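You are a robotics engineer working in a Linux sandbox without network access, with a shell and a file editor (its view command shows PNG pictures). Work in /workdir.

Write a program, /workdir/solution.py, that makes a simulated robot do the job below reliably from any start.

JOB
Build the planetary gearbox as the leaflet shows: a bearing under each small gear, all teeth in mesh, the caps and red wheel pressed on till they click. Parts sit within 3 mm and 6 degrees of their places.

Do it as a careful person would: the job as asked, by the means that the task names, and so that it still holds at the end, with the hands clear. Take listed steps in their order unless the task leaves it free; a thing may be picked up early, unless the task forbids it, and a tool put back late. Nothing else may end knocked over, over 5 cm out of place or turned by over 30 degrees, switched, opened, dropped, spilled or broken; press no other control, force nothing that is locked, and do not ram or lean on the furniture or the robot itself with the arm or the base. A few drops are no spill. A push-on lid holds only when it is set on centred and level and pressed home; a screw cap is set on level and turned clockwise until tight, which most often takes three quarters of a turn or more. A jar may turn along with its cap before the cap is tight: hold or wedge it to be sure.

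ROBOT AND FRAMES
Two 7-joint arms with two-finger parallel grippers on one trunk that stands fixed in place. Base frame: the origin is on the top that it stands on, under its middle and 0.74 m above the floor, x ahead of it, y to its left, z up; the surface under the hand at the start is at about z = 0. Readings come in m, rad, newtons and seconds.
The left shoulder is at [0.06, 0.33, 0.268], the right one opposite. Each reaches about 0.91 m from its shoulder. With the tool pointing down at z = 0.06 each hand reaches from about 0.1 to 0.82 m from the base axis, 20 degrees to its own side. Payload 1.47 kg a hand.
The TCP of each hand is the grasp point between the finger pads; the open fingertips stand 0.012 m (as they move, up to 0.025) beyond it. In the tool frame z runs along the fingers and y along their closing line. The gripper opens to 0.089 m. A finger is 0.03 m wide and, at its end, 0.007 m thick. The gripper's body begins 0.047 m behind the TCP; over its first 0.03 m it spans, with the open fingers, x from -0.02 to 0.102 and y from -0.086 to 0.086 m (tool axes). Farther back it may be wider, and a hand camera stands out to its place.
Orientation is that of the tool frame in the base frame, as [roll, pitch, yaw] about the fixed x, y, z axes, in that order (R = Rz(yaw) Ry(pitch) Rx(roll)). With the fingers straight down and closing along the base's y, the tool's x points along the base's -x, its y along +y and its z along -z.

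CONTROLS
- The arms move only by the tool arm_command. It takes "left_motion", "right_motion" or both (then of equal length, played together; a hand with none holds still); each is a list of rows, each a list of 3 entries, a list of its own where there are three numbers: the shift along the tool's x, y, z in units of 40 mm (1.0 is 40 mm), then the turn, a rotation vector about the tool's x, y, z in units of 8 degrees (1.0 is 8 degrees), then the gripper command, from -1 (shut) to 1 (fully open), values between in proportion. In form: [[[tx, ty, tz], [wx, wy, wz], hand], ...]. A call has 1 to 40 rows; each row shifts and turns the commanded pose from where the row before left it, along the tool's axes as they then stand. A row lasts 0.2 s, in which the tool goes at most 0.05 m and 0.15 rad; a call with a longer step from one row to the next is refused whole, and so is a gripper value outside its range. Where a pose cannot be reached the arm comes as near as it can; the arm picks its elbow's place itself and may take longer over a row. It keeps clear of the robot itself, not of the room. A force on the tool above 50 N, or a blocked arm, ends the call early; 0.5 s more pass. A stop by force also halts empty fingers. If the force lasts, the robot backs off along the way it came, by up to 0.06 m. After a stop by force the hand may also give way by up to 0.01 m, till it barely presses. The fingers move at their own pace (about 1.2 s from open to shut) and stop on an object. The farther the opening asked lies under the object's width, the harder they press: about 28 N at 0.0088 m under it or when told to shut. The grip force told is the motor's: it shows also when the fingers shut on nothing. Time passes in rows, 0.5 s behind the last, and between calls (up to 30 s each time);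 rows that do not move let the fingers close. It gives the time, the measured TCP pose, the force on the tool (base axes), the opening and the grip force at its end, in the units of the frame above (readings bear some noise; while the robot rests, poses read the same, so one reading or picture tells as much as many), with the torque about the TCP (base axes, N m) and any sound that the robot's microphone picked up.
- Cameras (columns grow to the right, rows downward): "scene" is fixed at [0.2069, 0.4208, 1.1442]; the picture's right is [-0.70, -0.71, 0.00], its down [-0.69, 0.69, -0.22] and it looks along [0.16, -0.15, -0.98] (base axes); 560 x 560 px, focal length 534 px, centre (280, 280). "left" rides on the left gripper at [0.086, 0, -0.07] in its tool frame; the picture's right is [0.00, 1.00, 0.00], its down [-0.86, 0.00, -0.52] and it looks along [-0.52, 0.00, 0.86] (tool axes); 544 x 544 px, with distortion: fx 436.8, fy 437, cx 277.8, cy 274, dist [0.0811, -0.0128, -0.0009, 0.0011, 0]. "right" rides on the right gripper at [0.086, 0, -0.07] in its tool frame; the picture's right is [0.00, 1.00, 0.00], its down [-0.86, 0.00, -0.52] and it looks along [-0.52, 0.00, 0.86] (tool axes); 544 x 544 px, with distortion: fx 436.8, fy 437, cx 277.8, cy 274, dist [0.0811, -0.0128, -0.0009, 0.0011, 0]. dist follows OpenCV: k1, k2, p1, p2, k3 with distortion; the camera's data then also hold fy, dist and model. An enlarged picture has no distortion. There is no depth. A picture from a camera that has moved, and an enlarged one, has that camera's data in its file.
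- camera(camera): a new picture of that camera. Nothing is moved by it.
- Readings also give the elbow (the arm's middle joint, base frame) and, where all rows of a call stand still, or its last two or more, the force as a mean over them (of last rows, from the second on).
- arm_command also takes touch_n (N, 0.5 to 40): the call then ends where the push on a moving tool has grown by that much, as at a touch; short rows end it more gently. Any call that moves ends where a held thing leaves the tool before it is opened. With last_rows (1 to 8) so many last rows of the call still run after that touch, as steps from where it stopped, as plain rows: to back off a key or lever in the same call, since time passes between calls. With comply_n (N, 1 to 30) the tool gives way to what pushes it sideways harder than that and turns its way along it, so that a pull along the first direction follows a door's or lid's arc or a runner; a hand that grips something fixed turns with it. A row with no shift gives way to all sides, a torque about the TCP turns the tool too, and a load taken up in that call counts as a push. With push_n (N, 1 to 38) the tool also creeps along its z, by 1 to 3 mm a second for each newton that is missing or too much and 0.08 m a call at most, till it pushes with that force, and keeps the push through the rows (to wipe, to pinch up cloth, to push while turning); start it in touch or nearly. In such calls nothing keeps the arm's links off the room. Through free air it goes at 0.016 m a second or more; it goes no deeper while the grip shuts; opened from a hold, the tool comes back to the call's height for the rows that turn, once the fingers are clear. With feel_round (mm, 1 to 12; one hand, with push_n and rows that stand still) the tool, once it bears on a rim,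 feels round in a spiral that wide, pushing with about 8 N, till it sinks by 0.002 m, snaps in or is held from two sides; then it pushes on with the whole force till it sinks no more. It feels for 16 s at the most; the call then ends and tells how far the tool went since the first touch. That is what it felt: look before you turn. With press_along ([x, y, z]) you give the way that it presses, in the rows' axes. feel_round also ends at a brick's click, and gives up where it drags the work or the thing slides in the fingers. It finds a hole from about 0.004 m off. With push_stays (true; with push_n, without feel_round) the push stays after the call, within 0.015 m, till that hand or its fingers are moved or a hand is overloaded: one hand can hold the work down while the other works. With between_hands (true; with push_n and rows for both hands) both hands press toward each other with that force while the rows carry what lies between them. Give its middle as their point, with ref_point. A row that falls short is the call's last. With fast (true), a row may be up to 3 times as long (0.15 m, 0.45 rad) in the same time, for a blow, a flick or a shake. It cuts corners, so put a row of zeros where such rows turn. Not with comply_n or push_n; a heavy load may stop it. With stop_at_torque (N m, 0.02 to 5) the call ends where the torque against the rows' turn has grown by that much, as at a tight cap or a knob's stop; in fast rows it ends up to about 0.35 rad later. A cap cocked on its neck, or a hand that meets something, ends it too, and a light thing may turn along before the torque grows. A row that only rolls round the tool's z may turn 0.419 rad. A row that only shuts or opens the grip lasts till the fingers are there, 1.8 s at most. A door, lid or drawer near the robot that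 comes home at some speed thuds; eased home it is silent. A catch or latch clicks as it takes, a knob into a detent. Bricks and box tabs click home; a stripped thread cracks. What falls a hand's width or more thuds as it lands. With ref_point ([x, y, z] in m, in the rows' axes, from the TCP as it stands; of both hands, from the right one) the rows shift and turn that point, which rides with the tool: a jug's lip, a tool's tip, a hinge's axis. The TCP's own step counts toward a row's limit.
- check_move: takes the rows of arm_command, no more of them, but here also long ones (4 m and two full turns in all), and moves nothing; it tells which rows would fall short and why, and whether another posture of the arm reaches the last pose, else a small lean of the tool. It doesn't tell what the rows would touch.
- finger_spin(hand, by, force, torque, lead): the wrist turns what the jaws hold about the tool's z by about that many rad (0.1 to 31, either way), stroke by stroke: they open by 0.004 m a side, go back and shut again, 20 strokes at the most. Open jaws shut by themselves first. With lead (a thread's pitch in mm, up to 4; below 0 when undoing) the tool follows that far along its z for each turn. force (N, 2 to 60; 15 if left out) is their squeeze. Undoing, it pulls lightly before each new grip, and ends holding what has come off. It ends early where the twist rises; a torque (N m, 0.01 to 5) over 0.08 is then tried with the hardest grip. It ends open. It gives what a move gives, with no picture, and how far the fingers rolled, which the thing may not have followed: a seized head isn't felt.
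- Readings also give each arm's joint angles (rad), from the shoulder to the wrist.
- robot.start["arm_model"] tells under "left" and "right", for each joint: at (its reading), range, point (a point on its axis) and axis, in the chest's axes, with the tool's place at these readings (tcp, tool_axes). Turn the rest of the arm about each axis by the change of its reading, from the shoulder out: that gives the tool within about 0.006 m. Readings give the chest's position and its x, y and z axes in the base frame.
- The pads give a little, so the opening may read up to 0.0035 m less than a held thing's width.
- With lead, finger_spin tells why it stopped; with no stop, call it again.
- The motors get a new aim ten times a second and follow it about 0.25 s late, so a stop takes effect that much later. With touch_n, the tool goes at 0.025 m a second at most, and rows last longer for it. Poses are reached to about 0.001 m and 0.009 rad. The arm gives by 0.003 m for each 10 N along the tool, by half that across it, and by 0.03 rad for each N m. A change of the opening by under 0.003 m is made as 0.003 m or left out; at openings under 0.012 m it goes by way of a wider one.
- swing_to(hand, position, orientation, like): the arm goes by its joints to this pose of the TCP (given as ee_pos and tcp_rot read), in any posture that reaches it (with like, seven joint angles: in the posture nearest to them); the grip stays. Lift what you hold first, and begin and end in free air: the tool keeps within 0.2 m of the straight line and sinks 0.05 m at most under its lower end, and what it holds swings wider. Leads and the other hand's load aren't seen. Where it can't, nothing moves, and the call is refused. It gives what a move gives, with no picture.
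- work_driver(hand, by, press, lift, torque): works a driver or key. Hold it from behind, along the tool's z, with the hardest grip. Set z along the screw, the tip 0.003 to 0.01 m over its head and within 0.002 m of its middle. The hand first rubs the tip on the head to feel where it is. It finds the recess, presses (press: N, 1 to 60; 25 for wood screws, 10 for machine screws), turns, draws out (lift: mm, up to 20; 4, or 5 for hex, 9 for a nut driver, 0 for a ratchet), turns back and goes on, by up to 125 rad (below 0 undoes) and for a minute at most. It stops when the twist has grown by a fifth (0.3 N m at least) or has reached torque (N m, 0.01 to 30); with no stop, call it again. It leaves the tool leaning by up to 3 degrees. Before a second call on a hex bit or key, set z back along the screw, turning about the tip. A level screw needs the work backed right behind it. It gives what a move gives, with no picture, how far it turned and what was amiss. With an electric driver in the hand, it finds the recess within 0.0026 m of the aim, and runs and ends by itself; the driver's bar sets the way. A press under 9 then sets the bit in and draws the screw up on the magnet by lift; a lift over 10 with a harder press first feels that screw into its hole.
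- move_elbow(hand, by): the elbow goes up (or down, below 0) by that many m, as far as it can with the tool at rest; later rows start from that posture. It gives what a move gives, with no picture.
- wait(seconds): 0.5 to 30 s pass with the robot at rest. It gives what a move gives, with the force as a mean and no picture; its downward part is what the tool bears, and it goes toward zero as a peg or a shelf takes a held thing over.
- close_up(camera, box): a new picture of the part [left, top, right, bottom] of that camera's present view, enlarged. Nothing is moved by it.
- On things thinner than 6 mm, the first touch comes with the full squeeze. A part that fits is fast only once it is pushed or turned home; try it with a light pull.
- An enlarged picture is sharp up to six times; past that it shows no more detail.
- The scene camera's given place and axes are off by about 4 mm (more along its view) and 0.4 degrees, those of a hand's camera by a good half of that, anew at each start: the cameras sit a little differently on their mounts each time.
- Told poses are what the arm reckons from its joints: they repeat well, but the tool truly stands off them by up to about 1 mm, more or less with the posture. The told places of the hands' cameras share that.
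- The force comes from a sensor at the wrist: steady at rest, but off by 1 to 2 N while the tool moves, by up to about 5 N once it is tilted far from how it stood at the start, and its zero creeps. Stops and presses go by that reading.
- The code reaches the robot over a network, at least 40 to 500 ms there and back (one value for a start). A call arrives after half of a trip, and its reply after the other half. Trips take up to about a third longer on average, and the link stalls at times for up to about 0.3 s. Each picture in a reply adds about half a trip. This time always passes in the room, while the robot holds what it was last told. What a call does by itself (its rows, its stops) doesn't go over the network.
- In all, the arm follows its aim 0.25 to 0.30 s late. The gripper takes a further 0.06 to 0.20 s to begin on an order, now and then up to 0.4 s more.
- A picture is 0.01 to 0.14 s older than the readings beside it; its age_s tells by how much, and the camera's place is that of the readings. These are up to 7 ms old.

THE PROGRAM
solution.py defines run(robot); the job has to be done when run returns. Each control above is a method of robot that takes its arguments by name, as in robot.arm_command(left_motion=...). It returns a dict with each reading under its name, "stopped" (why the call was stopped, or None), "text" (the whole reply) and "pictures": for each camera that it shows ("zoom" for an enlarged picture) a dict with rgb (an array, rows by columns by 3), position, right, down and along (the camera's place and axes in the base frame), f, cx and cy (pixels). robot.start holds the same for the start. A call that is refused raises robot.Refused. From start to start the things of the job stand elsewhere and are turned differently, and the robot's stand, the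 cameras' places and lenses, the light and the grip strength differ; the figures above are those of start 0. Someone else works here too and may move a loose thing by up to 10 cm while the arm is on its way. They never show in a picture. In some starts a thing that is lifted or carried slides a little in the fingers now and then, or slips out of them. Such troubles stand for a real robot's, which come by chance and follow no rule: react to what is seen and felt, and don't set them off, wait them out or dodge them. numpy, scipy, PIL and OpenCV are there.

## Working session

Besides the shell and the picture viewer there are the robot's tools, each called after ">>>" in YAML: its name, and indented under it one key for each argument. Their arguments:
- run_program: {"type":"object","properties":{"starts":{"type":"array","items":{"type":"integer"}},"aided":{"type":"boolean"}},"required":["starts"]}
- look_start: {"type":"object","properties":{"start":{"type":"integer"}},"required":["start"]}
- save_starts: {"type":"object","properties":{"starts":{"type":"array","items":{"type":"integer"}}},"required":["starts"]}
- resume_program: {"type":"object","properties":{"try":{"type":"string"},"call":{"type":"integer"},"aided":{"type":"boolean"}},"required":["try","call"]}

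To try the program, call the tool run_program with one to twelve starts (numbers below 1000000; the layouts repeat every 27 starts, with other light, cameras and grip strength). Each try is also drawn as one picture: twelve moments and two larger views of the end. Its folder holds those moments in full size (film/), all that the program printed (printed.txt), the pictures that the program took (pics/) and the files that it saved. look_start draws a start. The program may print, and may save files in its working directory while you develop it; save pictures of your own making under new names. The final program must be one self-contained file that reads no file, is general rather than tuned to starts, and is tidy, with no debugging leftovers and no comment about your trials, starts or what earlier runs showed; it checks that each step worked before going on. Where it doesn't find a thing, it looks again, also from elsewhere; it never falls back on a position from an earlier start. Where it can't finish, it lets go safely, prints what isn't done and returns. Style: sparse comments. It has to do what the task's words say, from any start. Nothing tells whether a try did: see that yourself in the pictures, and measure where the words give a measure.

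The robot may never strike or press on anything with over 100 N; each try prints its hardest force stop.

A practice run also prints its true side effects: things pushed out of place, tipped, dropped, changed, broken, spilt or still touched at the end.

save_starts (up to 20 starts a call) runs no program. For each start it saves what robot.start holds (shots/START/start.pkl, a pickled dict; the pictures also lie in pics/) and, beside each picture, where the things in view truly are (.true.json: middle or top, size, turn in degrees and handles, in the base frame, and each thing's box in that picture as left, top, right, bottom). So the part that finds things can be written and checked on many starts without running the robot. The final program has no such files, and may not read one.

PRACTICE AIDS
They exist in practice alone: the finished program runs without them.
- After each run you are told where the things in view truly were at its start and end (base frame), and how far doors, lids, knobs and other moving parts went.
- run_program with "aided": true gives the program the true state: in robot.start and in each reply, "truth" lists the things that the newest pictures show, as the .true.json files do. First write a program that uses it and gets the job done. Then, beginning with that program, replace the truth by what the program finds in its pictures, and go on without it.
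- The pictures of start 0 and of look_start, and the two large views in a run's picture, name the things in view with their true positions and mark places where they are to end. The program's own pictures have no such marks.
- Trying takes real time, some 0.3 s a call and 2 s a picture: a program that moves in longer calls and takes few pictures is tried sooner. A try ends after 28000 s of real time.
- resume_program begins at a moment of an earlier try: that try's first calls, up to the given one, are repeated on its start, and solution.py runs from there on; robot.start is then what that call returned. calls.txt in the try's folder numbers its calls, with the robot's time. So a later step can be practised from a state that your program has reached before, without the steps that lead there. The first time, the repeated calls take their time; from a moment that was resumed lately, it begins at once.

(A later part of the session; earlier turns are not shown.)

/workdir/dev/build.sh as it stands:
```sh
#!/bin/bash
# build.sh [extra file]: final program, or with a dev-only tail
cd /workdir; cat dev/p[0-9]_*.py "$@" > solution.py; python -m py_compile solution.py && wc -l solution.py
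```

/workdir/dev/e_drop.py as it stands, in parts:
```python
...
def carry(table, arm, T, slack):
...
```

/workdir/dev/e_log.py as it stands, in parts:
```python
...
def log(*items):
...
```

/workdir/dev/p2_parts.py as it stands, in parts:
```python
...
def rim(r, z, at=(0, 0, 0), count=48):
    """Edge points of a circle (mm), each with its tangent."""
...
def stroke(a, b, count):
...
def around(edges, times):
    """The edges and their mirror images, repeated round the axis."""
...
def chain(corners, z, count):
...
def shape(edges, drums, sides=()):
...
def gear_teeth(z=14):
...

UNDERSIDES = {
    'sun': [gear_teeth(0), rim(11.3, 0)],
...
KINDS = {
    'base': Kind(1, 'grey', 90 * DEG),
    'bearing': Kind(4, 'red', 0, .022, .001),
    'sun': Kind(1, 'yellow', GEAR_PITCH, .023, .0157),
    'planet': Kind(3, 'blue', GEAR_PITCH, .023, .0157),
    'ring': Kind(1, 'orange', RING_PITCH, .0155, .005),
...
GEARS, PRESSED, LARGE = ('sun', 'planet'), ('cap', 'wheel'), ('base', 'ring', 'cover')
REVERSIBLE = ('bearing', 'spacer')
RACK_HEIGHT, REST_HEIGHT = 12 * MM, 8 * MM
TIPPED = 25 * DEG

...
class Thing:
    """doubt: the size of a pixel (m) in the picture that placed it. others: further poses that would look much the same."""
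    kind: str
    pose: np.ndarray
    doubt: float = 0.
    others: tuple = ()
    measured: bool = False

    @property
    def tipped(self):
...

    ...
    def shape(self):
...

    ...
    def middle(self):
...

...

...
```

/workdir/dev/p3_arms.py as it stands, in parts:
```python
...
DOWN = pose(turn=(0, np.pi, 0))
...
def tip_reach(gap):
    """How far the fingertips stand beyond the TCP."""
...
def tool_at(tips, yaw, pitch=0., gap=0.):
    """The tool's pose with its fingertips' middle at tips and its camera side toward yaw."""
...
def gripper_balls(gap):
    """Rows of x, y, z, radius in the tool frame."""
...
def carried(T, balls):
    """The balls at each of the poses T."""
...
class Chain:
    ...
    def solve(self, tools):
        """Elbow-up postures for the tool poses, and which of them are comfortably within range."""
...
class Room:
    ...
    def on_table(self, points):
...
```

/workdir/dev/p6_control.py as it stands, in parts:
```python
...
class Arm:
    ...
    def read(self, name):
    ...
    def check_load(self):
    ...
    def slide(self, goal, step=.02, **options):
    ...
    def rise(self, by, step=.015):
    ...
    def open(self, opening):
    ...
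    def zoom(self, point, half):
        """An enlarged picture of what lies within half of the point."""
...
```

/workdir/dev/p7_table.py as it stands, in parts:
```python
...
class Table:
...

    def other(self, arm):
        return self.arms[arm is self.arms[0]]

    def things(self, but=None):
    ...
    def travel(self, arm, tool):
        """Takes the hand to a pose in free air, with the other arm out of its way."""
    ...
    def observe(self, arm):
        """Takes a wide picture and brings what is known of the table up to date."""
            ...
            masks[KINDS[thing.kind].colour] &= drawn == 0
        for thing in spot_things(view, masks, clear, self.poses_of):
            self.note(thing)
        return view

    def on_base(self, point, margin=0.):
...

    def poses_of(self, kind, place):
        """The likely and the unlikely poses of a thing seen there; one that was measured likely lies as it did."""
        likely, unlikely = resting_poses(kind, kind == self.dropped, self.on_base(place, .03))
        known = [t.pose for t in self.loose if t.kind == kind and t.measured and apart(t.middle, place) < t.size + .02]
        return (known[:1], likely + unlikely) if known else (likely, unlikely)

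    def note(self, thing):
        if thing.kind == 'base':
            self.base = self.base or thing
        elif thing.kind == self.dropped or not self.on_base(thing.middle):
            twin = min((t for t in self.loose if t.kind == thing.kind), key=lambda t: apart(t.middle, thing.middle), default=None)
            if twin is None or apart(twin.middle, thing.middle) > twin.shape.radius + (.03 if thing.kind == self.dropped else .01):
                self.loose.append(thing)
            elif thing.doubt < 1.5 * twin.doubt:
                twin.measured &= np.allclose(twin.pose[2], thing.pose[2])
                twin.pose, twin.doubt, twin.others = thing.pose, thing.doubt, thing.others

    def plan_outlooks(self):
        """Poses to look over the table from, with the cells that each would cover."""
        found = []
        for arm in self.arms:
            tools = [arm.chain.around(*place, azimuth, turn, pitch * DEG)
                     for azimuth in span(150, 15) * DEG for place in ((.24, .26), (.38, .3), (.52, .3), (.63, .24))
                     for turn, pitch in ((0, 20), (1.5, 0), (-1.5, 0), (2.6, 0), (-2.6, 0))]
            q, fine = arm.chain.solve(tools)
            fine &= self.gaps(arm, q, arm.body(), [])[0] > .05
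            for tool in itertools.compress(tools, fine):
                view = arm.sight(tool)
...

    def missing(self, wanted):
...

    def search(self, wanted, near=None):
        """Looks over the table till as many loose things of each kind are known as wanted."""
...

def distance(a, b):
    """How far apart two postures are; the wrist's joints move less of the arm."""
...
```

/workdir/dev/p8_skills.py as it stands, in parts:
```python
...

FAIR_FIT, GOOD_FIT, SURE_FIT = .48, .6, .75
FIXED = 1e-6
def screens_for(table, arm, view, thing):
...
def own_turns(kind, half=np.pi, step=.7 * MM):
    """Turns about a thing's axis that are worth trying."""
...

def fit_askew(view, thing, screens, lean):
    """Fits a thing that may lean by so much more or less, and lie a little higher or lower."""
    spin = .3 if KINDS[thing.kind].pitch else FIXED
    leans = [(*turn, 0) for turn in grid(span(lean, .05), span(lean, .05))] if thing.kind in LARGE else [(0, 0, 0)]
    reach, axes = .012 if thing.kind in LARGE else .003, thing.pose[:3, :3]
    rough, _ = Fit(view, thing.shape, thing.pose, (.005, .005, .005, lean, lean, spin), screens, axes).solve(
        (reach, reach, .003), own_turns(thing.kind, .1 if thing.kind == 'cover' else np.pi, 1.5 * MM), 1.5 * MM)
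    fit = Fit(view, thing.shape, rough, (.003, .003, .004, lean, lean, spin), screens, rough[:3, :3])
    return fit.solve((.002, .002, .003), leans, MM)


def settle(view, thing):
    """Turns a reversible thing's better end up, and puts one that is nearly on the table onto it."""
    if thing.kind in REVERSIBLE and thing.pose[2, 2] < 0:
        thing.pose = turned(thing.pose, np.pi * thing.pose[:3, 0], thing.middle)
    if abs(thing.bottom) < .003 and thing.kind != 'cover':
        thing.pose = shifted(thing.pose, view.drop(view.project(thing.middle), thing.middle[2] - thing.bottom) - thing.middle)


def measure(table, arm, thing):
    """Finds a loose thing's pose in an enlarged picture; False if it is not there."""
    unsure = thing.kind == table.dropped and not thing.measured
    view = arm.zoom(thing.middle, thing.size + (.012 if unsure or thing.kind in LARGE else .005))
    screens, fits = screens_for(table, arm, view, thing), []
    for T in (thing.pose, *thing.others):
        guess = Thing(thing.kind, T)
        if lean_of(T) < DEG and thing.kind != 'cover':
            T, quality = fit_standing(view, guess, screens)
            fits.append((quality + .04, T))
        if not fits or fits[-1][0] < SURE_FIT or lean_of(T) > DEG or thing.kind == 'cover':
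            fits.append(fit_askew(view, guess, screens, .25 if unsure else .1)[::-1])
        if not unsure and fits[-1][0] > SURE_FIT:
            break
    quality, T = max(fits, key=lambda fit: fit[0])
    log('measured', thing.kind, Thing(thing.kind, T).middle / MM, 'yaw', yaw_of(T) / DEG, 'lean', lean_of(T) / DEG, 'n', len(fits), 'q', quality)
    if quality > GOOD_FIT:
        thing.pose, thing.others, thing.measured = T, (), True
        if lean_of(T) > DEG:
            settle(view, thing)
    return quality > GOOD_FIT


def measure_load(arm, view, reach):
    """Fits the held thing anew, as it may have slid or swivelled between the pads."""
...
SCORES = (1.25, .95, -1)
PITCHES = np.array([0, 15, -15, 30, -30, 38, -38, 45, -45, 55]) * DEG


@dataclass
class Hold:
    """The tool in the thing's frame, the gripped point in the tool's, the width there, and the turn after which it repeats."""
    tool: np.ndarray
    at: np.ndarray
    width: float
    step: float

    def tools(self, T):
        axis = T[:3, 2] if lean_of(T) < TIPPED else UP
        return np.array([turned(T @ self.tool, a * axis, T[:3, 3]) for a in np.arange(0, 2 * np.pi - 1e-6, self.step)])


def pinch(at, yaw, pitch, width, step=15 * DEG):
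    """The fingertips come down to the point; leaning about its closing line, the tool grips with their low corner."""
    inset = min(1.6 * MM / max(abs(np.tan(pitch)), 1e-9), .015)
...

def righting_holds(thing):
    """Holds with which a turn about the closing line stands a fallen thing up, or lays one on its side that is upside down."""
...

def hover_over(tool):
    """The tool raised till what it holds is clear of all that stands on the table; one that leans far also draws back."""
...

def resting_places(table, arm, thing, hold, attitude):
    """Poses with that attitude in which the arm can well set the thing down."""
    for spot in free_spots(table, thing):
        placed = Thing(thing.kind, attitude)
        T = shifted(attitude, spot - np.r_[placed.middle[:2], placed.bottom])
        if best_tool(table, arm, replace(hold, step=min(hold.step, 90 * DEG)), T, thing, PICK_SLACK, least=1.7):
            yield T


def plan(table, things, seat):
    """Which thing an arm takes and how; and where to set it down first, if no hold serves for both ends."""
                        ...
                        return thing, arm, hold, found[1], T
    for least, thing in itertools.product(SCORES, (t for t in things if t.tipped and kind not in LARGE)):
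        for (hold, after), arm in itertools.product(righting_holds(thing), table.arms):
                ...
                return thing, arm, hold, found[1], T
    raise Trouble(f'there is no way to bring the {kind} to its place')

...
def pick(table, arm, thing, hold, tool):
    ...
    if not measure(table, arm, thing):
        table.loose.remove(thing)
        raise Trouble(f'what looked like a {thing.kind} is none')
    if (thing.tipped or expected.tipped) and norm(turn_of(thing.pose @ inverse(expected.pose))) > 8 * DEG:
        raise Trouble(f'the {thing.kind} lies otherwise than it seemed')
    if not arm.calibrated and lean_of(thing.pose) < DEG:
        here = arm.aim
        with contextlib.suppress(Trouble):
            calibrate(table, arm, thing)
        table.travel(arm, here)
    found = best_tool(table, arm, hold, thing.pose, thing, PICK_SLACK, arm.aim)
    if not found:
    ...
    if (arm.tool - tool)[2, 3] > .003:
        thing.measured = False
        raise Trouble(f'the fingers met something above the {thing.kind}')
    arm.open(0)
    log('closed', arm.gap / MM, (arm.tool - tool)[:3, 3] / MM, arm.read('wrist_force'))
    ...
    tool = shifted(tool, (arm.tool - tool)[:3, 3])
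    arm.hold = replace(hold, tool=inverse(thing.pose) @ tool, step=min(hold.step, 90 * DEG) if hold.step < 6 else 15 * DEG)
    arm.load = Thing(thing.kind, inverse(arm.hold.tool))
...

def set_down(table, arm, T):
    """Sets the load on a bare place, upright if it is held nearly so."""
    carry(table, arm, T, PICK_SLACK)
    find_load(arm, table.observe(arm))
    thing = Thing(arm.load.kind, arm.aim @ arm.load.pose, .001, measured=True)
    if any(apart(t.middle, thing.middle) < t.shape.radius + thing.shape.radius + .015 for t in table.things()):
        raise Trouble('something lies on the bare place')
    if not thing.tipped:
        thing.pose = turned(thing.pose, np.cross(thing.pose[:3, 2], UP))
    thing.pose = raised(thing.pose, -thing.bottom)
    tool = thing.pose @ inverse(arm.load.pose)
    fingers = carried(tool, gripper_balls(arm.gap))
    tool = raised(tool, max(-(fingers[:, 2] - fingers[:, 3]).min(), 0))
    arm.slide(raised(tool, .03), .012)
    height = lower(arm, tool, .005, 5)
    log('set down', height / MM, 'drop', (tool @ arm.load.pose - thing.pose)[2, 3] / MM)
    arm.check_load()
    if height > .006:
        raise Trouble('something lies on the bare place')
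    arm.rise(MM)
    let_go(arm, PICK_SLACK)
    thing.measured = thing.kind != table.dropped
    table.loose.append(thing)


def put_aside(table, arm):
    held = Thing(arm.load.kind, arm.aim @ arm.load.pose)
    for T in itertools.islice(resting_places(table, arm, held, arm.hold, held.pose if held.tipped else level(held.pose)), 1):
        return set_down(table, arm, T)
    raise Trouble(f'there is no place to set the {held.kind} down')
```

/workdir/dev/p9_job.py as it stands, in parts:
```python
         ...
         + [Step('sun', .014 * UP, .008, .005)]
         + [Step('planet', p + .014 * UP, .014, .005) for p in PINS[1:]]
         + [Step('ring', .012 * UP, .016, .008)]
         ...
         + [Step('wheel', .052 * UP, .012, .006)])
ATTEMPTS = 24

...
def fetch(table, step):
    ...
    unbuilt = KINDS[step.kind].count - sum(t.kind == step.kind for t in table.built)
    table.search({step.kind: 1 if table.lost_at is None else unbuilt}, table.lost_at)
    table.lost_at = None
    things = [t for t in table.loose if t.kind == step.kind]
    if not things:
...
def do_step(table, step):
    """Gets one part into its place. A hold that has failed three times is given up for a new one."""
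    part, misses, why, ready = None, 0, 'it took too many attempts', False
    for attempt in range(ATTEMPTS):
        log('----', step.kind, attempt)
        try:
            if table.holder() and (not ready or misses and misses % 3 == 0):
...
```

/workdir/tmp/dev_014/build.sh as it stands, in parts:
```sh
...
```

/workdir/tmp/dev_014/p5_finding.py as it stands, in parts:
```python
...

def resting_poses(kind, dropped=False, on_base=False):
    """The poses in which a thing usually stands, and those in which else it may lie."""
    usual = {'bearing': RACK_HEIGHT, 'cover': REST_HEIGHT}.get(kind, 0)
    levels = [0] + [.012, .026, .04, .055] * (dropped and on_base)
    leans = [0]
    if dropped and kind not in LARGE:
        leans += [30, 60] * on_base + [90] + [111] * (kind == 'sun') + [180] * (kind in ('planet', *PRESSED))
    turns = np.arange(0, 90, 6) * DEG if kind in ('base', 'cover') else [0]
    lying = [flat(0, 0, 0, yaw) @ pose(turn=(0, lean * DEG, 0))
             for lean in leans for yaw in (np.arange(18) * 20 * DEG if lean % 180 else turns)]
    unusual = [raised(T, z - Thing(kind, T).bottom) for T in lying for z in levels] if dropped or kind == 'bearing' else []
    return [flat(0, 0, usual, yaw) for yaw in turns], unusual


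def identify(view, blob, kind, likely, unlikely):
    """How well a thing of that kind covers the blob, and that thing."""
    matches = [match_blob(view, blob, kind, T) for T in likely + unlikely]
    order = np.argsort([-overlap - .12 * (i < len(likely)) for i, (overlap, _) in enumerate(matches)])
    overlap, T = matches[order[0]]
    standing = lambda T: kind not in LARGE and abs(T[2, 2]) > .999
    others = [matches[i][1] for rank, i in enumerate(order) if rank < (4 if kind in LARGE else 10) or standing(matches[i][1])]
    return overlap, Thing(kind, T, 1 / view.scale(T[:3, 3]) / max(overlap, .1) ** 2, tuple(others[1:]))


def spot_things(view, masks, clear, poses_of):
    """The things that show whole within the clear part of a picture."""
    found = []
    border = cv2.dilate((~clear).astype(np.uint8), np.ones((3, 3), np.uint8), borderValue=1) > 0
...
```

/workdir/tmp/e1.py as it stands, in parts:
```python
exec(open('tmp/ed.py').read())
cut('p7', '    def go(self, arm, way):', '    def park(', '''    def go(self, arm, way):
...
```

View /workdir/tmp/a.png

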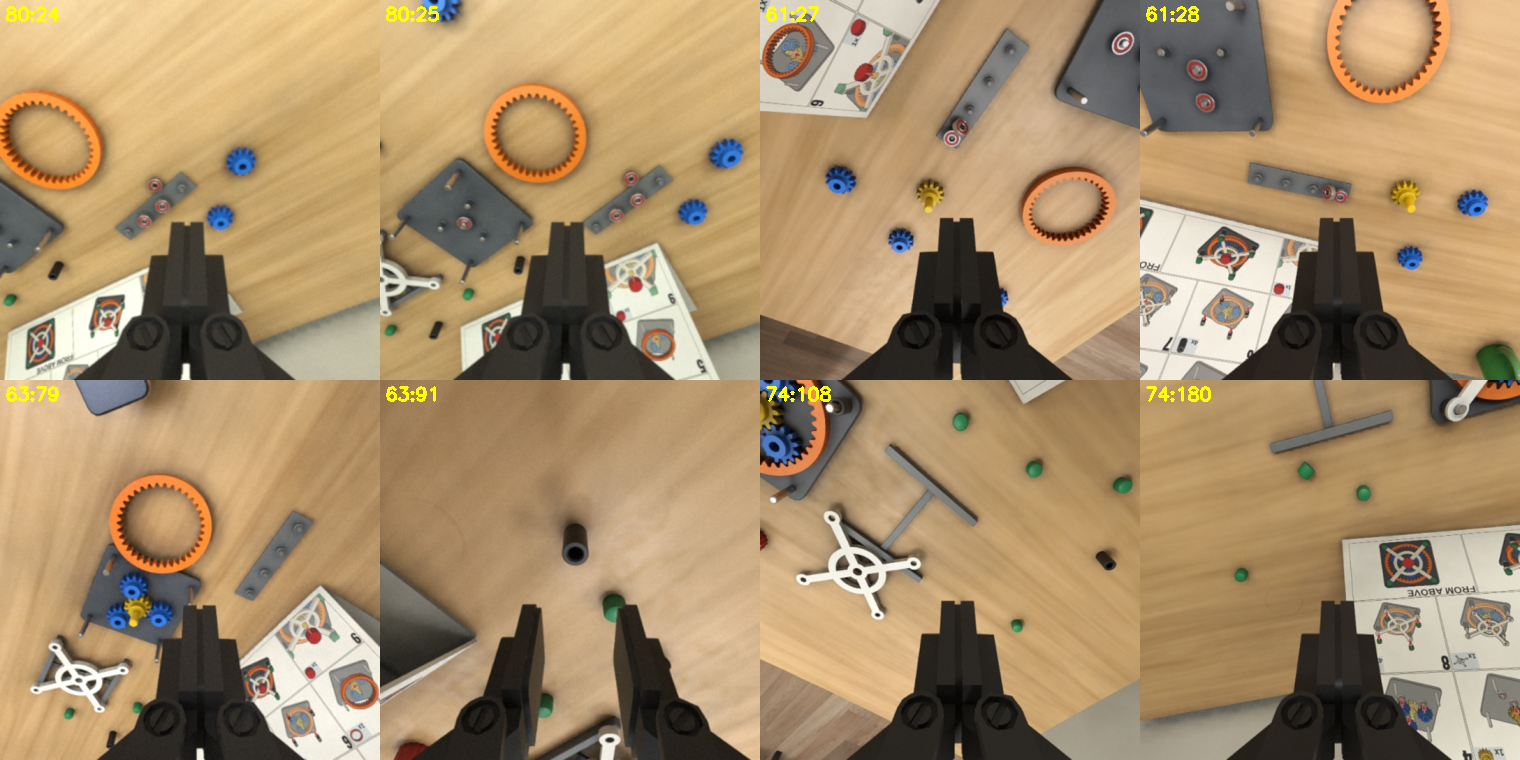

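```bash
cd /workdir; export OMP_NUM_THREADS=1 OPENBLAS_NUM_THREADS=1; cp -r dev tmp/dev_015; cat > tmp/e2.py <<'EOF'
exec(open('tmp/ed.py').read())
# ---- parts
cut('p2', 'UNDERSIDES = {', '@dataclass\nclass Kind', '''GEAR_UNDERSIDE = [gear_teeth(0), rim(12.1, 0), rim(11.2, .9),
                  around(stroke((19.2, 1.21, 1), (19.2, 1.21, 13), 4), 12)]
UNDERSIDES = {
    'sun': GEAR_UNDERSIDE,
    'planet': GEAR_UNDERSIDE,
    'bearing': [rim(r, 0) for r in (10.56, 9.42, 5.69, 4.36)],
    'spacer': [rim(7.59, 0), rim(5.35, 0), rim(4.34, 1.07)],
    'cap': [rim(8.55, 0), rim(5.3, 0), rim(4.2, 1.1)],
}


''')
sub('p2', "REVERSIBLE = ('bearing', 'spacer')\n", """REVERSIBLE = ('bearing', 'spacer')
FALLEN_LEANS = {'bearing': [90], 'sun': [112], 'planet': [90, 130, 180], 'spacer': [90], 'cap': [90, 180], 'wheel': [90, 180]}
""")
sub('p2', '''    """doubt: the size of a pixel (m) in the picture that placed it. others: further poses that would look much the same."""''',
 '''    """doubt: the size of a pixel (m) in the picture that placed it. others: further poses that would look much the same.
    unsure: it may have fallen, and has not been looked at closely since.
    """''')
sub('p2', "    measured: bool = False\n", "    measured: bool = False\n    unsure: bool = False\n")
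# ---- finding
cut('p5', 'def resting_poses(', 'def spot_things(', '''def resting_poses(kind, dropped=False, on_base=False):
    """The poses in which a thing usually stands, and those in which else it may lie or lean."""
    usual = {'bearing': RACK_HEIGHT, 'cover': REST_HEIGHT}.get(kind, 0)
    levels = [0] + [.012, .026, .04, .055] * (dropped and on_base)
    leans = [0] + ([20, 40, 60] + FALLEN_LEANS[kind] if dropped and kind not in LARGE else [])
    turns = np.arange(0, 90, 6) * DEG if kind in ('base', 'cover') else [0]
    lying = [flat(0, 0, 0, yaw) @ pose(turn=(0, lean * DEG, 0))
             for lean in leans for yaw in (np.arange(18) * 20 * DEG if lean % 180 else turns)]
    unusual = [raised(T, z - Thing(kind, T).bottom) for T in lying for z in levels] if dropped or kind == 'bearing' else []
    return [flat(0, 0, usual, yaw) for yaw in turns], unusual


def identify(view, blob, kind, likely, unlikely):
    """How well a thing of that kind covers the blob, and that thing, with the best few other poses of each lean."""
    matches = [match_blob(view, blob, kind, T) for T in likely + unlikely]
    order = np.argsort([-overlap - .12 * (i < len(likely)) for i, (overlap, _) in enumerate(matches)])
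    overlap, T = matches[order[0]]
    chosen = []
    for fit, other in (matches[i] for i in order):
        alike = [c for c in chosen if abs(lean_of(c) - lean_of(other)) < DEG]
        fresh = abs(other[2, 2]) > .999 or all(norm((c - other)[:3, 2]) > .1 for c in alike)
        if fit > .7 * overlap and fresh and len(alike) < (6 if lean_of(other) > 80 * DEG else 4):
            chosen.append(other)
    return overlap, Thing(kind, T, 1 / view.scale(T[:3, 3]) / max(overlap, .1) ** 2, tuple(chosen[1:]))


''')
# ---- table
sub('p7', '''        for thing in spot_things(view, masks, clear, self.poses_of):
            self.note(thing)
''', '''        self.note(spot_things(view, masks, clear, self.poses_of))
''')
cut('p7', '    def poses_of(', '    def plan_outlooks(', '''    def poses_of(self, kind, place):
        """The likely and the unlikely poses of a thing seen there; one that was measured likely lies as it did."""
        likely, unlikely = resting_poses(kind, kind == self.dropped, self.on_base(place, .03))
        known = [t.pose for t in self.loose if t.kind == kind and t.measured and apart(t.middle, place) < t.size + .005]
        return (known[:1], likely + unlikely) if known else (likely, unlikely)

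    def note(self, spotted):
        """A spotted thing is the nearest known one of its kind that is not yet accounted for, or else a new one."""
        def nearest(thing, among):
            pairs = [(apart(t.middle, thing.middle) - t.shape.radius, t) for t in among if t.kind == thing.kind]
            return min(pairs, key=lambda pair: pair[0], default=(1, None))

        seen = []
        for thing in sorted(spotted, key=lambda t: nearest(t, self.loose)[0]):
            fallen = thing.kind == self.dropped
            if thing.kind == 'base':
                self.base = self.base or thing
            elif (fallen or not self.on_base(thing.middle)) and nearest(thing, seen)[0] > .008:
                gap, twin = nearest(thing, [t for t in self.loose if t not in seen])
                if gap > (.03 if fallen else .01):
                    self.loose.append(twin := replace(thing, unsure=fallen))
                elif thing.doubt < 1.5 * twin.doubt:
                    twin.measured &= np.allclose(twin.pose[2], thing.pose[2])
                    twin.pose, twin.doubt, twin.others = thing.pose, thing.doubt, thing.others
                seen.append(twin)

''')
cut('p7', '    def search(', 'def distance(', '''    def search(self, wanted, near=None, looks=60):
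        """Looks over the table till as many loose things of each kind are known as wanted."""
        outlooks, fresh = list(self.outlooks), False
        centre = apply(self.room.leaflet, (-.2, 0, 0)) if near is None else near
        worth = 1 / (1 + (apart(self.cells, centre) / (.5 if near is None else .12)) ** 4) + .002
        if near is not None:
            self.unseen[:] = self.room.on_table(self.cells)
        for _ in range(min(looks, len(outlooks))):
            if not self.missing(wanted):
                break
            sizes = sorted({int(kind in LARGE) for kind in self.missing(wanted)})
            gains = np.array([(cover & self.unseen)[sizes].sum(0) @ worth for _, _, cover in outlooks])
            if not gains.any():
                if fresh:
                    break
                self.unseen[:], fresh = self.room.on_table(self.cells), True
                continue
            effort = [1 + .3 * apart(tool[:3, 3], arm.aim[:3, 3]) for arm, tool, _ in outlooks]
            arm, tool, _ = outlooks.pop(np.argmax(gains / effort))
            with contextlib.suppress(Trouble):
                self.travel(arm, tool)
                self.observe(arm)


''')
sub('p7', '''    def other(self, arm):''', '''    def clock(self):
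        return max(arm.reply['clock'] for arm in self.arms)

    def other(self, arm):''')
# ---- skills
cut('p8', 'def fit_askew(', 'def measure_load(', '''def fit_askew(view, thing, screens, lean):
    """Fits a thing that may lean by so much more or less, and lie a little higher or lower."""
    spin, large = .3 if KINDS[thing.kind].pitch else FIXED, thing.kind in LARGE
    spins = own_turns(thing.kind, .1 if thing.kind == 'cover' else np.pi, 1.5 * MM)
    leans = lambda step: grid(span(lean, step), span(lean, step), [0])
    turns = spins if large else [turn + tilt for turn in spins for tilt in leans(max(.5 * lean, .12))]
    reach, axes = .012 if large else .003, thing.pose[:3, :3]
    fit = Fit(view, thing.shape, thing.pose, (.005, .005, .005, lean, lean, spin), screens, axes)
    rough, _ = fit.solve((reach, reach, .003), turns, 1.5 * MM)
    fit = Fit(view, thing.shape, rough, (.003, .003, .004, lean, lean, spin), screens, rough[:3, :3])
    return fit.solve((.002, .002, .003), leans(.05) if large else [(0, 0, 0)], MM)


def settle(view, thing):
    """Turns a reversible thing's better end up, and puts one that is nearly on the table onto it."""
    if thing.kind in REVERSIBLE and thing.pose[2, 2] < 0:
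        thing.pose = turned(thing.pose, np.pi * thing.pose[:3, 0], thing.middle)
    if thing.bottom < .003 and thing.kind != 'cover':
        thing.pose = shifted(thing.pose, view.drop(view.project(thing.middle), thing.middle[2] - thing.bottom) - thing.middle)


def fit_loose(view, thing, screens):
    """The best fit, starting from each of the poses that the thing may have."""
    fits = []
    for T in (thing.pose, *thing.others):
        guess = Thing(thing.kind, T)
        standing = lean_of(T) < DEG and thing.kind != 'cover'
        if standing:
            T, quality = fit_standing(view, guess, screens)
            fits.append((quality + .04, T))
        if not standing or fits[-1][0] < SURE_FIT:
            T, quality = fit_askew(view, guess, screens, .25 if thing.unsure else .1)
            fits.append((quality + .1 * min(Thing(thing.kind, T).bottom / .003 + 1, 0), T))
        if fits[-1][0] > (PLAIN_FIT if thing.unsure else SURE_FIT) or not thing.unsure and len(fits) > 3:
            break
    quality, T = max(fits, key=lambda fit: fit[0])
    log('measured', thing.kind, Thing(thing.kind, T).middle / MM, 'axis', yaw_of(T[:, 2:]) / DEG, 'lean', lean_of(T) / DEG, 'n', len(fits), 'q', quality)
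    return quality, T


def measure(table, arm, thing):
    """Finds a loose thing's pose in an enlarged picture; False if it is not there."""
    view = arm.zoom(thing.middle, thing.size + (.012 if thing.unsure or thing.kind in LARGE else .005))
    quality, T = fit_loose(view, thing, screens_for(table, arm, view, thing))
    if quality < (FAIR_FIT if thing.measured and norm((T - thing.pose)[:3, 3]) < .003 else GOOD_FIT):
        return False
    thing.pose, thing.others, thing.measured, thing.unsure = T, (), True, False
    if lean_of(T) > DEG:
        settle(view, thing)
    return True


def examine(table, thing):
    """Looks closely at a thing that may have fallen, from several sides if need be; forgets it if it is none."""
    arms = sorted(table.arms, key=lambda a: abs(apart(a.chain.shoulder, thing.middle) - .42) - .1 * a.calibrated)
    for arm in (arms[0], arms[0], arms[1], arms[0], arms[1]):
        with contextlib.suppress(Trouble):
            table.travel(arm, table.random.permutation(lookouts(table, arm, thing, 2))[0])
            thing.doubt, thing.measured = np.inf, False
            table.observe(arm)
            if thing not in table.loose or measure(table, arm, thing):
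                return
    if thing.doubt < np.inf:
        table.loose.remove(thing)


''')
sub('p8', "    if thing.doubt < np.inf:\n        table.loose.remove(thing)\n", "    if looked:\n        table.loose.remove(thing)\n")
sub('p8', "    for arm in (arms[0], arms[0], arms[1], arms[0], arms[1]):\n", "    looked = False\n    for arm in (arms[0], arms[0], arms[1], arms[0], arms[1]):\n")
sub('p8', "thing.doubt, thing.measured = np.inf, False", "thing.doubt, thing.measured, looked = np.inf, False, True")
sub('p8', "FAIR_FIT, GOOD_FIT, SURE_FIT = .48, .6, .75", "FAIR_FIT, GOOD_FIT, SURE_FIT, PLAIN_FIT = .48, .6, .75, .87")
cut('p8', '@dataclass\nclass Hold', 'def pinch(', '''@dataclass
class Hold:
    """The tool in the thing's frame, the gripped point in the tool's, the width there, and the turn after which it repeats."""
    tool: np.ndarray
    at: np.ndarray
    width: float
    step: float
    aslant: bool = False

    def tools(self, T):
        axis = UP if self.aslant else T[:3, 2]
        return np.array([turned(T @ self.tool, a * axis, T[:3, 3]) for a in np.arange(0, 2 * np.pi - 1e-6, self.step)])


''')
cut('p8', 'def righting_holds(', 'def hover_over(', '''def hold_aslant(thing, T, camera_side, slant, turn):
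    """Takes a fallen thing, which may as well be said to lie at T, with the tool slanting toward its top.

    Gives how sure the hold is, the hold, and the thing's attitude once its top is turned up by turn.
    """
    top, gear, height = yaw_of(T[:, 2:]), thing.kind in GEARS, thing.shape.height
    width = .038 if gear else KINDS[thing.kind].width
    waist = apply(T, (.007 if gear else max(height / 2, height - .007)) * UP)
    after = Thing(thing.kind, turned(thing.pose, turn * heading(top - np.pi / 2)))
    tool = inverse(thing.pose) @ tool_at(waist, top + np.pi * (camera_side < 0), -camera_side * slant, width)
    offsets = grid(span(.012, .001), [0], np.arange(.002, .013, .001))
    corners = offsets[:, None] + [(x, 0, tip_reach(width)) for x in (-.016, .016)]
    taking, setting = (apply(t.pose @ tool, corners)[..., 2].min(1) - t.bottom for t in (thing, after))
    sure = np.minimum(offsets[:, 2], .015 - abs(offsets[:, 0])).clip(0, .007) + .3 * setting.clip(None, 0) - (taking < .002)
    offset = offsets[sure.argmax()]
    step = 30 * DEG if lean_of(T) > 170 * DEG else 2 * np.pi
    return sure.max(), Hold(tool @ pose(offset), tip_reach(width) * UP - offset, width, step, True), after.pose


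def righting_holds(thing):
    """Holds that turn a fallen thing so far that it tips onto its foot, or onto its side if it is upside down."""
    found, topples = [], np.arctan2(thing.shape.radius, thing.shape.height / 2)
    ends = [thing.pose] + [turned(thing.pose, np.pi * thing.pose[:3, 0], thing.middle)] * (thing.kind in REVERSIBLE)
    for T, camera_side, (slant, turn) in itertools.product(ends, (1, -1), RIGHTINGS):
        lean = lean_of(T)
        left = max(lean - turn - 90 * DEG * (lean > 150 * DEG), 0)
        if left < .8 * topples and slant < lean + 10 * DEG:
            sure, hold, after = hold_aslant(thing, T, camera_side, slant, min(turn, lean))
            found += [(sure - .006 * (left / topples) ** 2, hold, after)] * (sure > -.1)
    return [f[1:] for f in sorted(found, key=lambda f: -f[0])]


def shifting_holds(thing):
    """Holds that leave a fallen thing lying as it does."""
    holds = (hold_aslant(thing, thing.pose, side, slant, 0) for slant in PITCHES for side in (1, -1))
    return [(hold, after) for sure, hold, after in holds if sure > 0]


''')
sub('p8', "PITCHES = np.array([0, 15, -15, 30, -30, 38, -38, 45, -45, 55]) * DEG\n", """PITCHES = np.array([0, 15, -15, 30, -30, 38, -38, 45, -45, 55]) * DEG
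# How the tool slants as it takes a fallen thing, and how far it can turn from there before it meets the table.
RIGHTINGS = np.array([(0, 58), (15, 70), (30, 86), (38, 94), (30, 66), (45, 79), (55, 89)]) * DEG
""")
cut('p8', 'def resting_places(', 'def plan(', '''def resting_places(table, arm, thing, hold, attitude):
    """Poses with that attitude, or one turned about the vertical, in which the arm can well set the thing down."""
    placed, hold = Thing(thing.kind, attitude), replace(hold, step=30 * DEG if hold.aslant else min(hold.step, 90 * DEG))
    for spot in free_spots(table, thing):
        T = shifted(attitude, spot - np.r_[placed.middle[:2], placed.bottom])
        if found := best_tool(table, arm, hold, T, thing, PICK_SLACK, least=1.7):
            yield found[1] @ inverse(hold.tool) if hold.aslant else T


''')
cut('p8', "    for least, thing in itertools.product(SCORES, (t for t in things if t.tipped", "    raise Trouble(f'there is no way to bring", '''    fallen = [t for t in things if t.tipped and kind not in LARGE]
    for least, righting, thing in itertools.product(SCORES, (True, False), fallen):
        for (hold, after), arm in itertools.product((righting_holds if righting else shifting_holds)(thing), table.arms):
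            found = best_tool(table, arm, hold, thing.pose, thing, PICK_SLACK, least=least)
            for T in itertools.islice(resting_places(table, arm, thing, hold, after), 6) if found else ():
                if righting or any(best_tool(table, a, h, T, thing, PICK_SLACK, least=1.7)
                                   for h, _ in righting_holds(Thing(kind, T)) for a in table.arms):
                    return thing, arm, hold, found[1], T
''')
sub('p8', """        table.loose.remove(thing)
        raise Trouble(f'what looked like a {thing.kind} is none')
    if (thing.tipped or expected.tipped) and norm(turn_of(thing.pose @ inverse(expected.pose))) > 8 * DEG:
""", """        table.loose.remove(thing)
        table.dropped, table.lost_at = thing.kind, thing.middle
        raise Trouble(f'what looked like a {thing.kind} is none')
    change = inverse(expected.pose) @ thing.pose
    if thing.kind in REVERSIBLE and change[2, 2] < 0:
        thing.pose = turned(thing.pose, np.pi * thing.pose[:3, 0], thing.middle)
    if hold.aslant:
        thing.pose = thing.pose @ flat(0, 0, 0, -yaw_of(inverse(expected.pose) @ thing.pose))
    if norm((thing.pose - expected.pose)[:3, 2]) > 10 * DEG and (hold.aslant or thing.tipped):
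""")
sub('p8', """        thing.measured = False
        raise Trouble(f'the fingers met""", """        thing.measured = False
        table.barred.append((arm.hand, arm.joints))
        raise Trouble(f'the fingers met""")
sub('p8', "step=min(hold.step, 90 * DEG) if hold.step < 6 else 15 * DEG)", "step=2 * np.pi if hold.aslant else min(hold.step, 90 * DEG))")
cut('p8', 'def set_down(', None, '''def set_down(table, arm, T):
    """Sets the load on a bare place: upright, or if it is held aslant, as it is, to tip from there."""
    carry(table, arm, T, PICK_SLACK)
    find_load(arm, table.observe(arm))
    thing = Thing(arm.load.kind, arm.aim @ arm.load.pose, .001, measured=True)
    if not arm.hold.aslant and not thing.tipped:
        thing.pose = turned(thing.pose, np.cross(thing.pose[:3, 2], UP))
    thing.pose = shifted(thing.pose, np.r_[(Thing(thing.kind, T).middle - thing.middle)[:2], -thing.bottom])
    if any(apart(t.middle, thing.middle) < t.shape.radius + thing.shape.radius + .015 for t in table.things()):
        raise Trouble('something lies on the bare place')
    tool = thing.pose @ inverse(arm.load.pose)
    fingers = carried(tool, gripper_balls(arm.gap))
    tool = raised(tool, max(.001 - (fingers[:, 2] - fingers[:, 3]).min(), 0) * (arm.hold.aslant or thing.tipped))
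    arm.slide(raised(tool, .03), .012)
    height = lower(arm, tool, .005, 5)
    log('set down', height / MM, 'drop', (tool @ arm.load.pose - thing.pose)[2, 3] / MM, 'lean', lean_of(thing.pose) / DEG)
    arm.check_load()
    if height > .006:
        table.bare[apart(table.cells, thing.middle) < .03] = False
        raise Trouble('something lies on the bare place')
    arm.rise(MM)
    if arm.hold.aslant or thing.tipped:
        table.dropped, thing.unsure, thing.measured = thing.kind, True, False
    let_go(arm, PICK_SLACK)
    table.loose.append(thing)


def put_aside(table, arm):
    held = Thing(arm.load.kind, arm.aim @ arm.load.pose)
    for T in resting_places(table, arm, held, arm.hold, held.pose if arm.hold.aslant else level(held.pose)):
        return set_down(table, arm, T)
    raise Trouble(f'there is no place to set the {held.kind} down')
''')
# ---- job
sub('p9', "Step('planet', p + .014 * UP, .014, .005)", "Step('planet', p + .014 * UP, .014, .0062)")
sub('p9', "ATTEMPTS = 24", "ATTEMPTS, PATIENCE = 30, 900")
sub('p9', """    table.search({step.kind: 1 if table.lost_at is None else unbuilt}, table.lost_at)
    table.lost_at = None
""", """    if table.lost_at is not None:
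        table.search({step.kind: unbuilt}, table.lost_at, 6)
        table.lost_at = None
    table.search({step.kind: 1})
    for thing in list(table.loose):
        if thing.kind == step.kind and thing.unsure and thing in table.loose:
            examine(table, thing)
""")
sub('p9', """    part, misses, why, ready = None, 0, 'it took too many attempts', False
    for attempt in range(ATTEMPTS):
""", """    part, misses, why, ready = None, 0, 'it took too many attempts', False
    deadline = table.clock() + PATIENCE
    for attempt in itertools.takewhile(lambda _: table.clock() < deadline, range(ATTEMPTS)):
""")
EOF
python tmp/e2.py; dev/build.sh dev/e_log.py; cat > tmp/t32.py <<'EOF'
exec(open('dev/state.py').read())
def mount(run,p):
    s=pickle.load(open(sorted(glob.glob(f'runs/{run}/t*.pkl'))[-1],'rb')); l=p['last']
    i=int(np.argmin([norm(np.array(l[h+'_ee_pos'])-p['position']) for h in HANDS])); return s['arms'][i][2], s['wood'][HANDS[i]]
ims=[]
for a in sys.argv[1:]:
    run,n,kind,*ob=a.split(':'); run='015_start'+run if len(run)<4 else run; n=int(n)
    p0,p=pic(run,n-1),pic(run,n); m,wood=mount(run,p); w,v=View(p0,m),View(p,m); t0=time.time()
    masks=colour_masks(log_colours(w.rgb,1)-wood); clear=np.ones(w.rgb.shape[:2],bool)
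    c=v.drop(v.size/2,.012)
    found=[t for t in spot_things(w,masks,clear,lambda k,pl:resting_poses(k,k==kind,bool(ob))) if t.kind==kind]
    if not found: print(a,'not spotted'); continue
    th=min(found,key=lambda t:apart(t.middle,c)); th.unsure=True; t1=time.time()
    q,T=fit_loose(v,th,fingers(p))
    tr=min(p['truth'],key=lambda t:apart(t.get('centre',[9,9]),c)); print('   ',a,'truth',tr['centre'],tr.get('tilt'),'time',round(t1-t0,1),round(time.time()-t1,1),len(th.others))
    ims.append(cv2.resize(overlay(v,Thing(kind,T).shape,T),(380,380),interpolation=cv2.INTER_AREA))
show(ims,4)
EOF
grep -h -E 'measured (spacer|cap)' runs/015_start{74,71,68}/log.txt | awk '$10>20 || $NF<0.7' | cut -c1-100 | head -8; python tmp/t32.py 63:131:cap 64:63:planet:b 68:131:cap 78:51:planet 79:67:planet 73:58:planet:b 71:64:planet:b
```

```text
2142 solution.py
[447 942s p122] measured spacer [573.67,-561.21,8.33] yaw -100.25 lean 90.98 n 12 q 0.59
[452 954s p124] measured spacer [660.89,-490.48,7.64] yaw -100.60 lean 89.82 n 12 q 0.87
[486 1028s p132] measured spacer [573.51,-561.76,7.46] yaw -99.54 lean 90.08 n 12 q 0.58
[514 1089s p142] measured spacer [573.75,-561.17,8.84] yaw -99.41 lean 87.71 n 12 q 0.58
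[542 1145s p152] measured spacer [573.21,-561.23,7.99] yaw -99.36 lean 92.34 n 12 q 0.58
[570 1204s p162] measured spacer [571.62,-560.27,8.16] yaw 79.25 lean 89.79 n 12 q 0.69
[575 1217s p164] measured spacer [572.61,-561.30,8.12] yaw -68.82 lean 90.05 n 1 q 0.88
[580 1227s p166] measured spacer [571.65,-560.41,7.65] yaw -81.94 lean 89.88 n 1 q 0.86
measured cap [ 548.82 -321.52    8.5 ] axis -167.84397521489169 lean 178.9662338105065 n 23 q 0.8130468876994373
    63:131:cap truth [0.55, -0.321, 0.008] 180 time 0.1 4.7 20
measured planet [144.37 124.09  16.68] axis 140.32512218374666 lean 129.72109397860922 n 3 q 0.9239248696007925
    64:63:planet:b truth [0.144, 0.125, 0.016] 130 time 0.8 3.4 30
measured cap [  57.55 -152.98    9.27] axis -78.55831246392968 lean 85.64769705672465 n 23 q 0.6453736682928973
    68:131:cap truth [0.367, 0.093, 0.027] 0 time 0.1 4.9 20
measured planet [504.59 472.71  16.38] axis -65.97363332204428 lean 129.51368981409848 n 3 q 0.9373017483469375
    78:51:planet truth [0.504, 0.472, 0.016] 130 time 0.2 3.8 26
measured planet [269.23 559.8   12.58] axis 80.6101251220586 lean 179.82170469785777 n 16 q 0.9309022674986938
    79:67:planet truth [0.27, 0.56, 0.013] 180 time 0.2 28.2 26
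measured planet [253.3   34.12  30.9 ] axis -117.47732175758374 lean 20.5964837938702 n 7 q 0.8931523731588003
    73:58:planet:b truth [0.252, 0.034, 0.031] 20 time 0.8 12.8 31
measured planet [203.91  -0.32  24.59] axis 148.89153363672062 lean 0.08278867987896738 n 30 q 0.8722984723552987
    71:64:planet:b truth [0.203, -0.001, 0.025] 0 time 1.3 49.9 31
```

```bash
cd /workdir; export OMP_NUM_THREADS=1 OPENBLAS_NUM_THREADS=1; grep -h -E 'measured cap' runs/015_start74/log.txt | awk '$10>20' | cut -c1-100 | head -3; python tmp/t32.py 63:131:cap 68:131:cap 74:122:spacer 74:124:spacer 74:162:spacer 74:182:cap 74:188:cap 68:92:spacer | cut -c1-150
```

```text
[643 1367s p182] measured cap [603.61,-357.65,9.91] yaw -5.57 lean 86.18 n 12 q 0.88
[659 1398s p187] measured cap [626.50,-673.40,9.88] yaw -19.33 lean 89.91 n 12 q 0.90
[723 1525s p203] measured cap [603.29,-357.90,9.79] yaw -6.47 lean 86.16 n 12 q 0.88
measured cap [ 548.82 -321.52    8.5 ] axis -167.84397521489169 lean 178.9662338105065 n 23 q 0.8130468876994373
    63:131:cap truth [0.55, -0.321, 0.008] 180 time 0.2 5.2 20
measured cap [  57.55 -152.98    9.27] axis -78.55831246392968 lean 85.64769705672465 n 23 q 0.6453736682928973
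    68:131:cap truth [0.367, 0.093, 0.027] 0 time 0.2 5.3 20
measured spacer [ 572.63 -561.14    8.03] axis 86.37547233404052 lean 90.1025057371498 n 1 q 0.8945494248044912
    74:122:spacer truth [0.572, -0.56, 0.007] 90 time 0.2 0.3 19
measured spacer [ 660.88 -490.5     7.68] axis -101.24963666070467 lean 89.79639373213321 n 2 q 0.872972608765104
    74:124:spacer truth [0.661, -0.49, 0.007] 90 time 0.1 0.6 19
measured spacer [ 571.75 -560.27    8.2 ] axis 86.31327674607819 lean 90.40790599823592 n 2 q 0.8828278622867622
    74:162:spacer truth [0.572, -0.56, 0.007] 90 time 0.2 0.6 19
measured cap [ 603.45 -357.66    9.51] axis -11.049739414536747 lean 86.0303041681181 n 23 q 0.7750033633673569
    74:182:cap truth [0.603, -0.357, 0.009] 86 time 0.3 4.8 20
measured cap [ 625.02 -672.61    7.5 ] axis 0.0 lean 0.0 n 23 q 0.04
    74:188:cap truth [0.589, -0.281, 0.008] 0 time 0.1 2.1 20
measured spacer [298.46 311.1    8.81] axis 53.90852943583928 lean 92.08534903551869 n 1 q 0.8925293431784916
    68:92:spacer truth [0.298, 0.312, 0.007] 90 time 0.1 0.2 16
```

View /workdir/tmp/a.png

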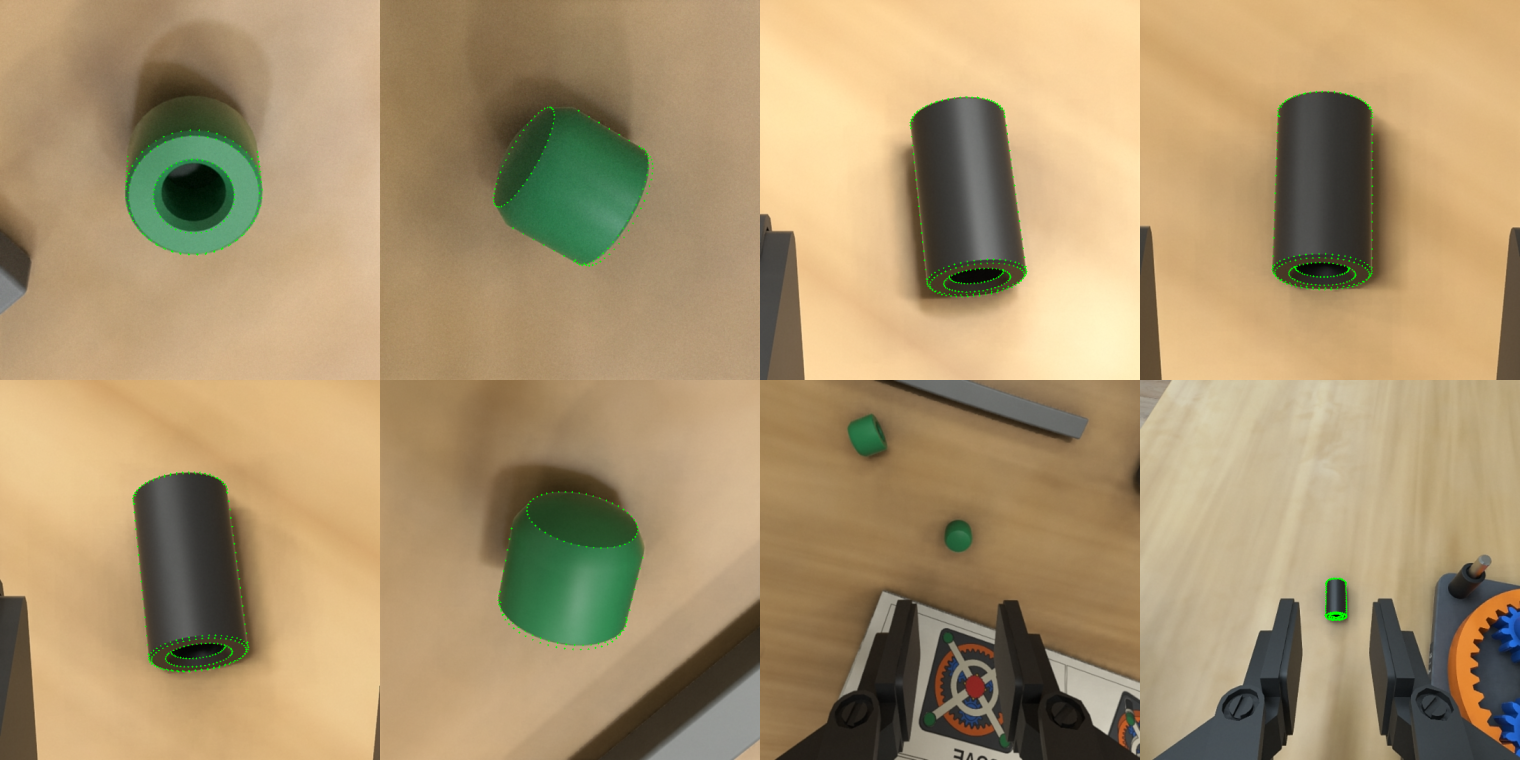

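```bash
cd /workdir; export OMP_NUM_THREADS=1 OPENBLAS_NUM_THREADS=1; cat > tmp/t33.py <<'EOF'
exec(open('dev/state.py').read())
rng=np.random.default_rng(int(sys.argv[1]))
for run,n in (('015_start79',216),('015_start68',475),('015_start72',157),('015_start77',176))[int(sys.argv[1])::2]:
    T=state(run,n); places=[t.middle for t in T.loose if t.kind not in LARGE+('mug',)]+list(T.cells[T.bare][rng.permutation(T.bare.sum())[:0]])
    out=[]
    for kind,lean in [(k,l) for k in FALLEN_LEANS for l in FALLEN_LEANS[k]]*2:
        for _ in range(50):
            at=places[rng.integers(len(places))]*(1,1,0)+rng.uniform(.03,.08)*heading(rng.uniform(0,7))
            if all(apart(at,t.middle)>t.shape.radius+.03 for t in T.things()): break
        P=flat(*at[:2],0,rng.uniform(0,7))@pose(turn=(0,lean*DEG,0)); P=raised(P,-Thing(kind,P).bottom); th=Thing(kind,P)
        T.loose.append(th); t0=time.time()
        try:
            _,arm,hold,tool,S=plan(T,[th],T.base.pose)
            f=carried(S@hold.tool,gripper_balls(hold.width)); 
            out.append(f"{kind}{lean}: {lean_of(tool@DOWN)/DEG:.0f}>{lean_of(S@hold.tool@DOWN)/DEG:.0f} lean {lean_of(S)/DEG:.0f} pad {hold.at[0]/MM:.0f},{(tip_reach(hold.width)-hold.at[2])/MM:.0f} drop {max(-(f[:,2]-f[:,3]).min()/MM,0):.0f} {time.time()-t0:.0f}s")
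        except Trouble as e: out.append(f'{kind}{lean}: NO at {at[:2]} {time.time()-t0:.0f}s')
        T.loose.remove(th)
    print(run,' | '.join(out))
EOF
(python tmp/t33.py 0 & python tmp/t33.py 1; wait)
```

```text
Traceback (most recent call last):
  File "/workdir/tmp/t33.py", line 13, in <module>
    _,arm,hold,tool,S=plan(T,[th],T.base.pose)
                      ~~~~^^^^^^^^^^^^^^^^^^^^
  File "<string>", line 1718, in plan
  File "<string>", line 1630, in righting_holds
TypeError: can't multiply sequence by non-int of type 'numpy.bool'
Traceback (most recent call last):
  File "/workdir/tmp/t33.py", line 13, in <module>
    _,arm,hold,tool,S=plan(T,[th],T.base.pose)
                      ~~~~^^^^^^^^^^^^^^^^^^^^
  File "<string>", line 1718, in plan
  File "<string>", line 1630, in righting_holds
TypeError: can't multiply sequence by non-int of type 'numpy.bool'
```

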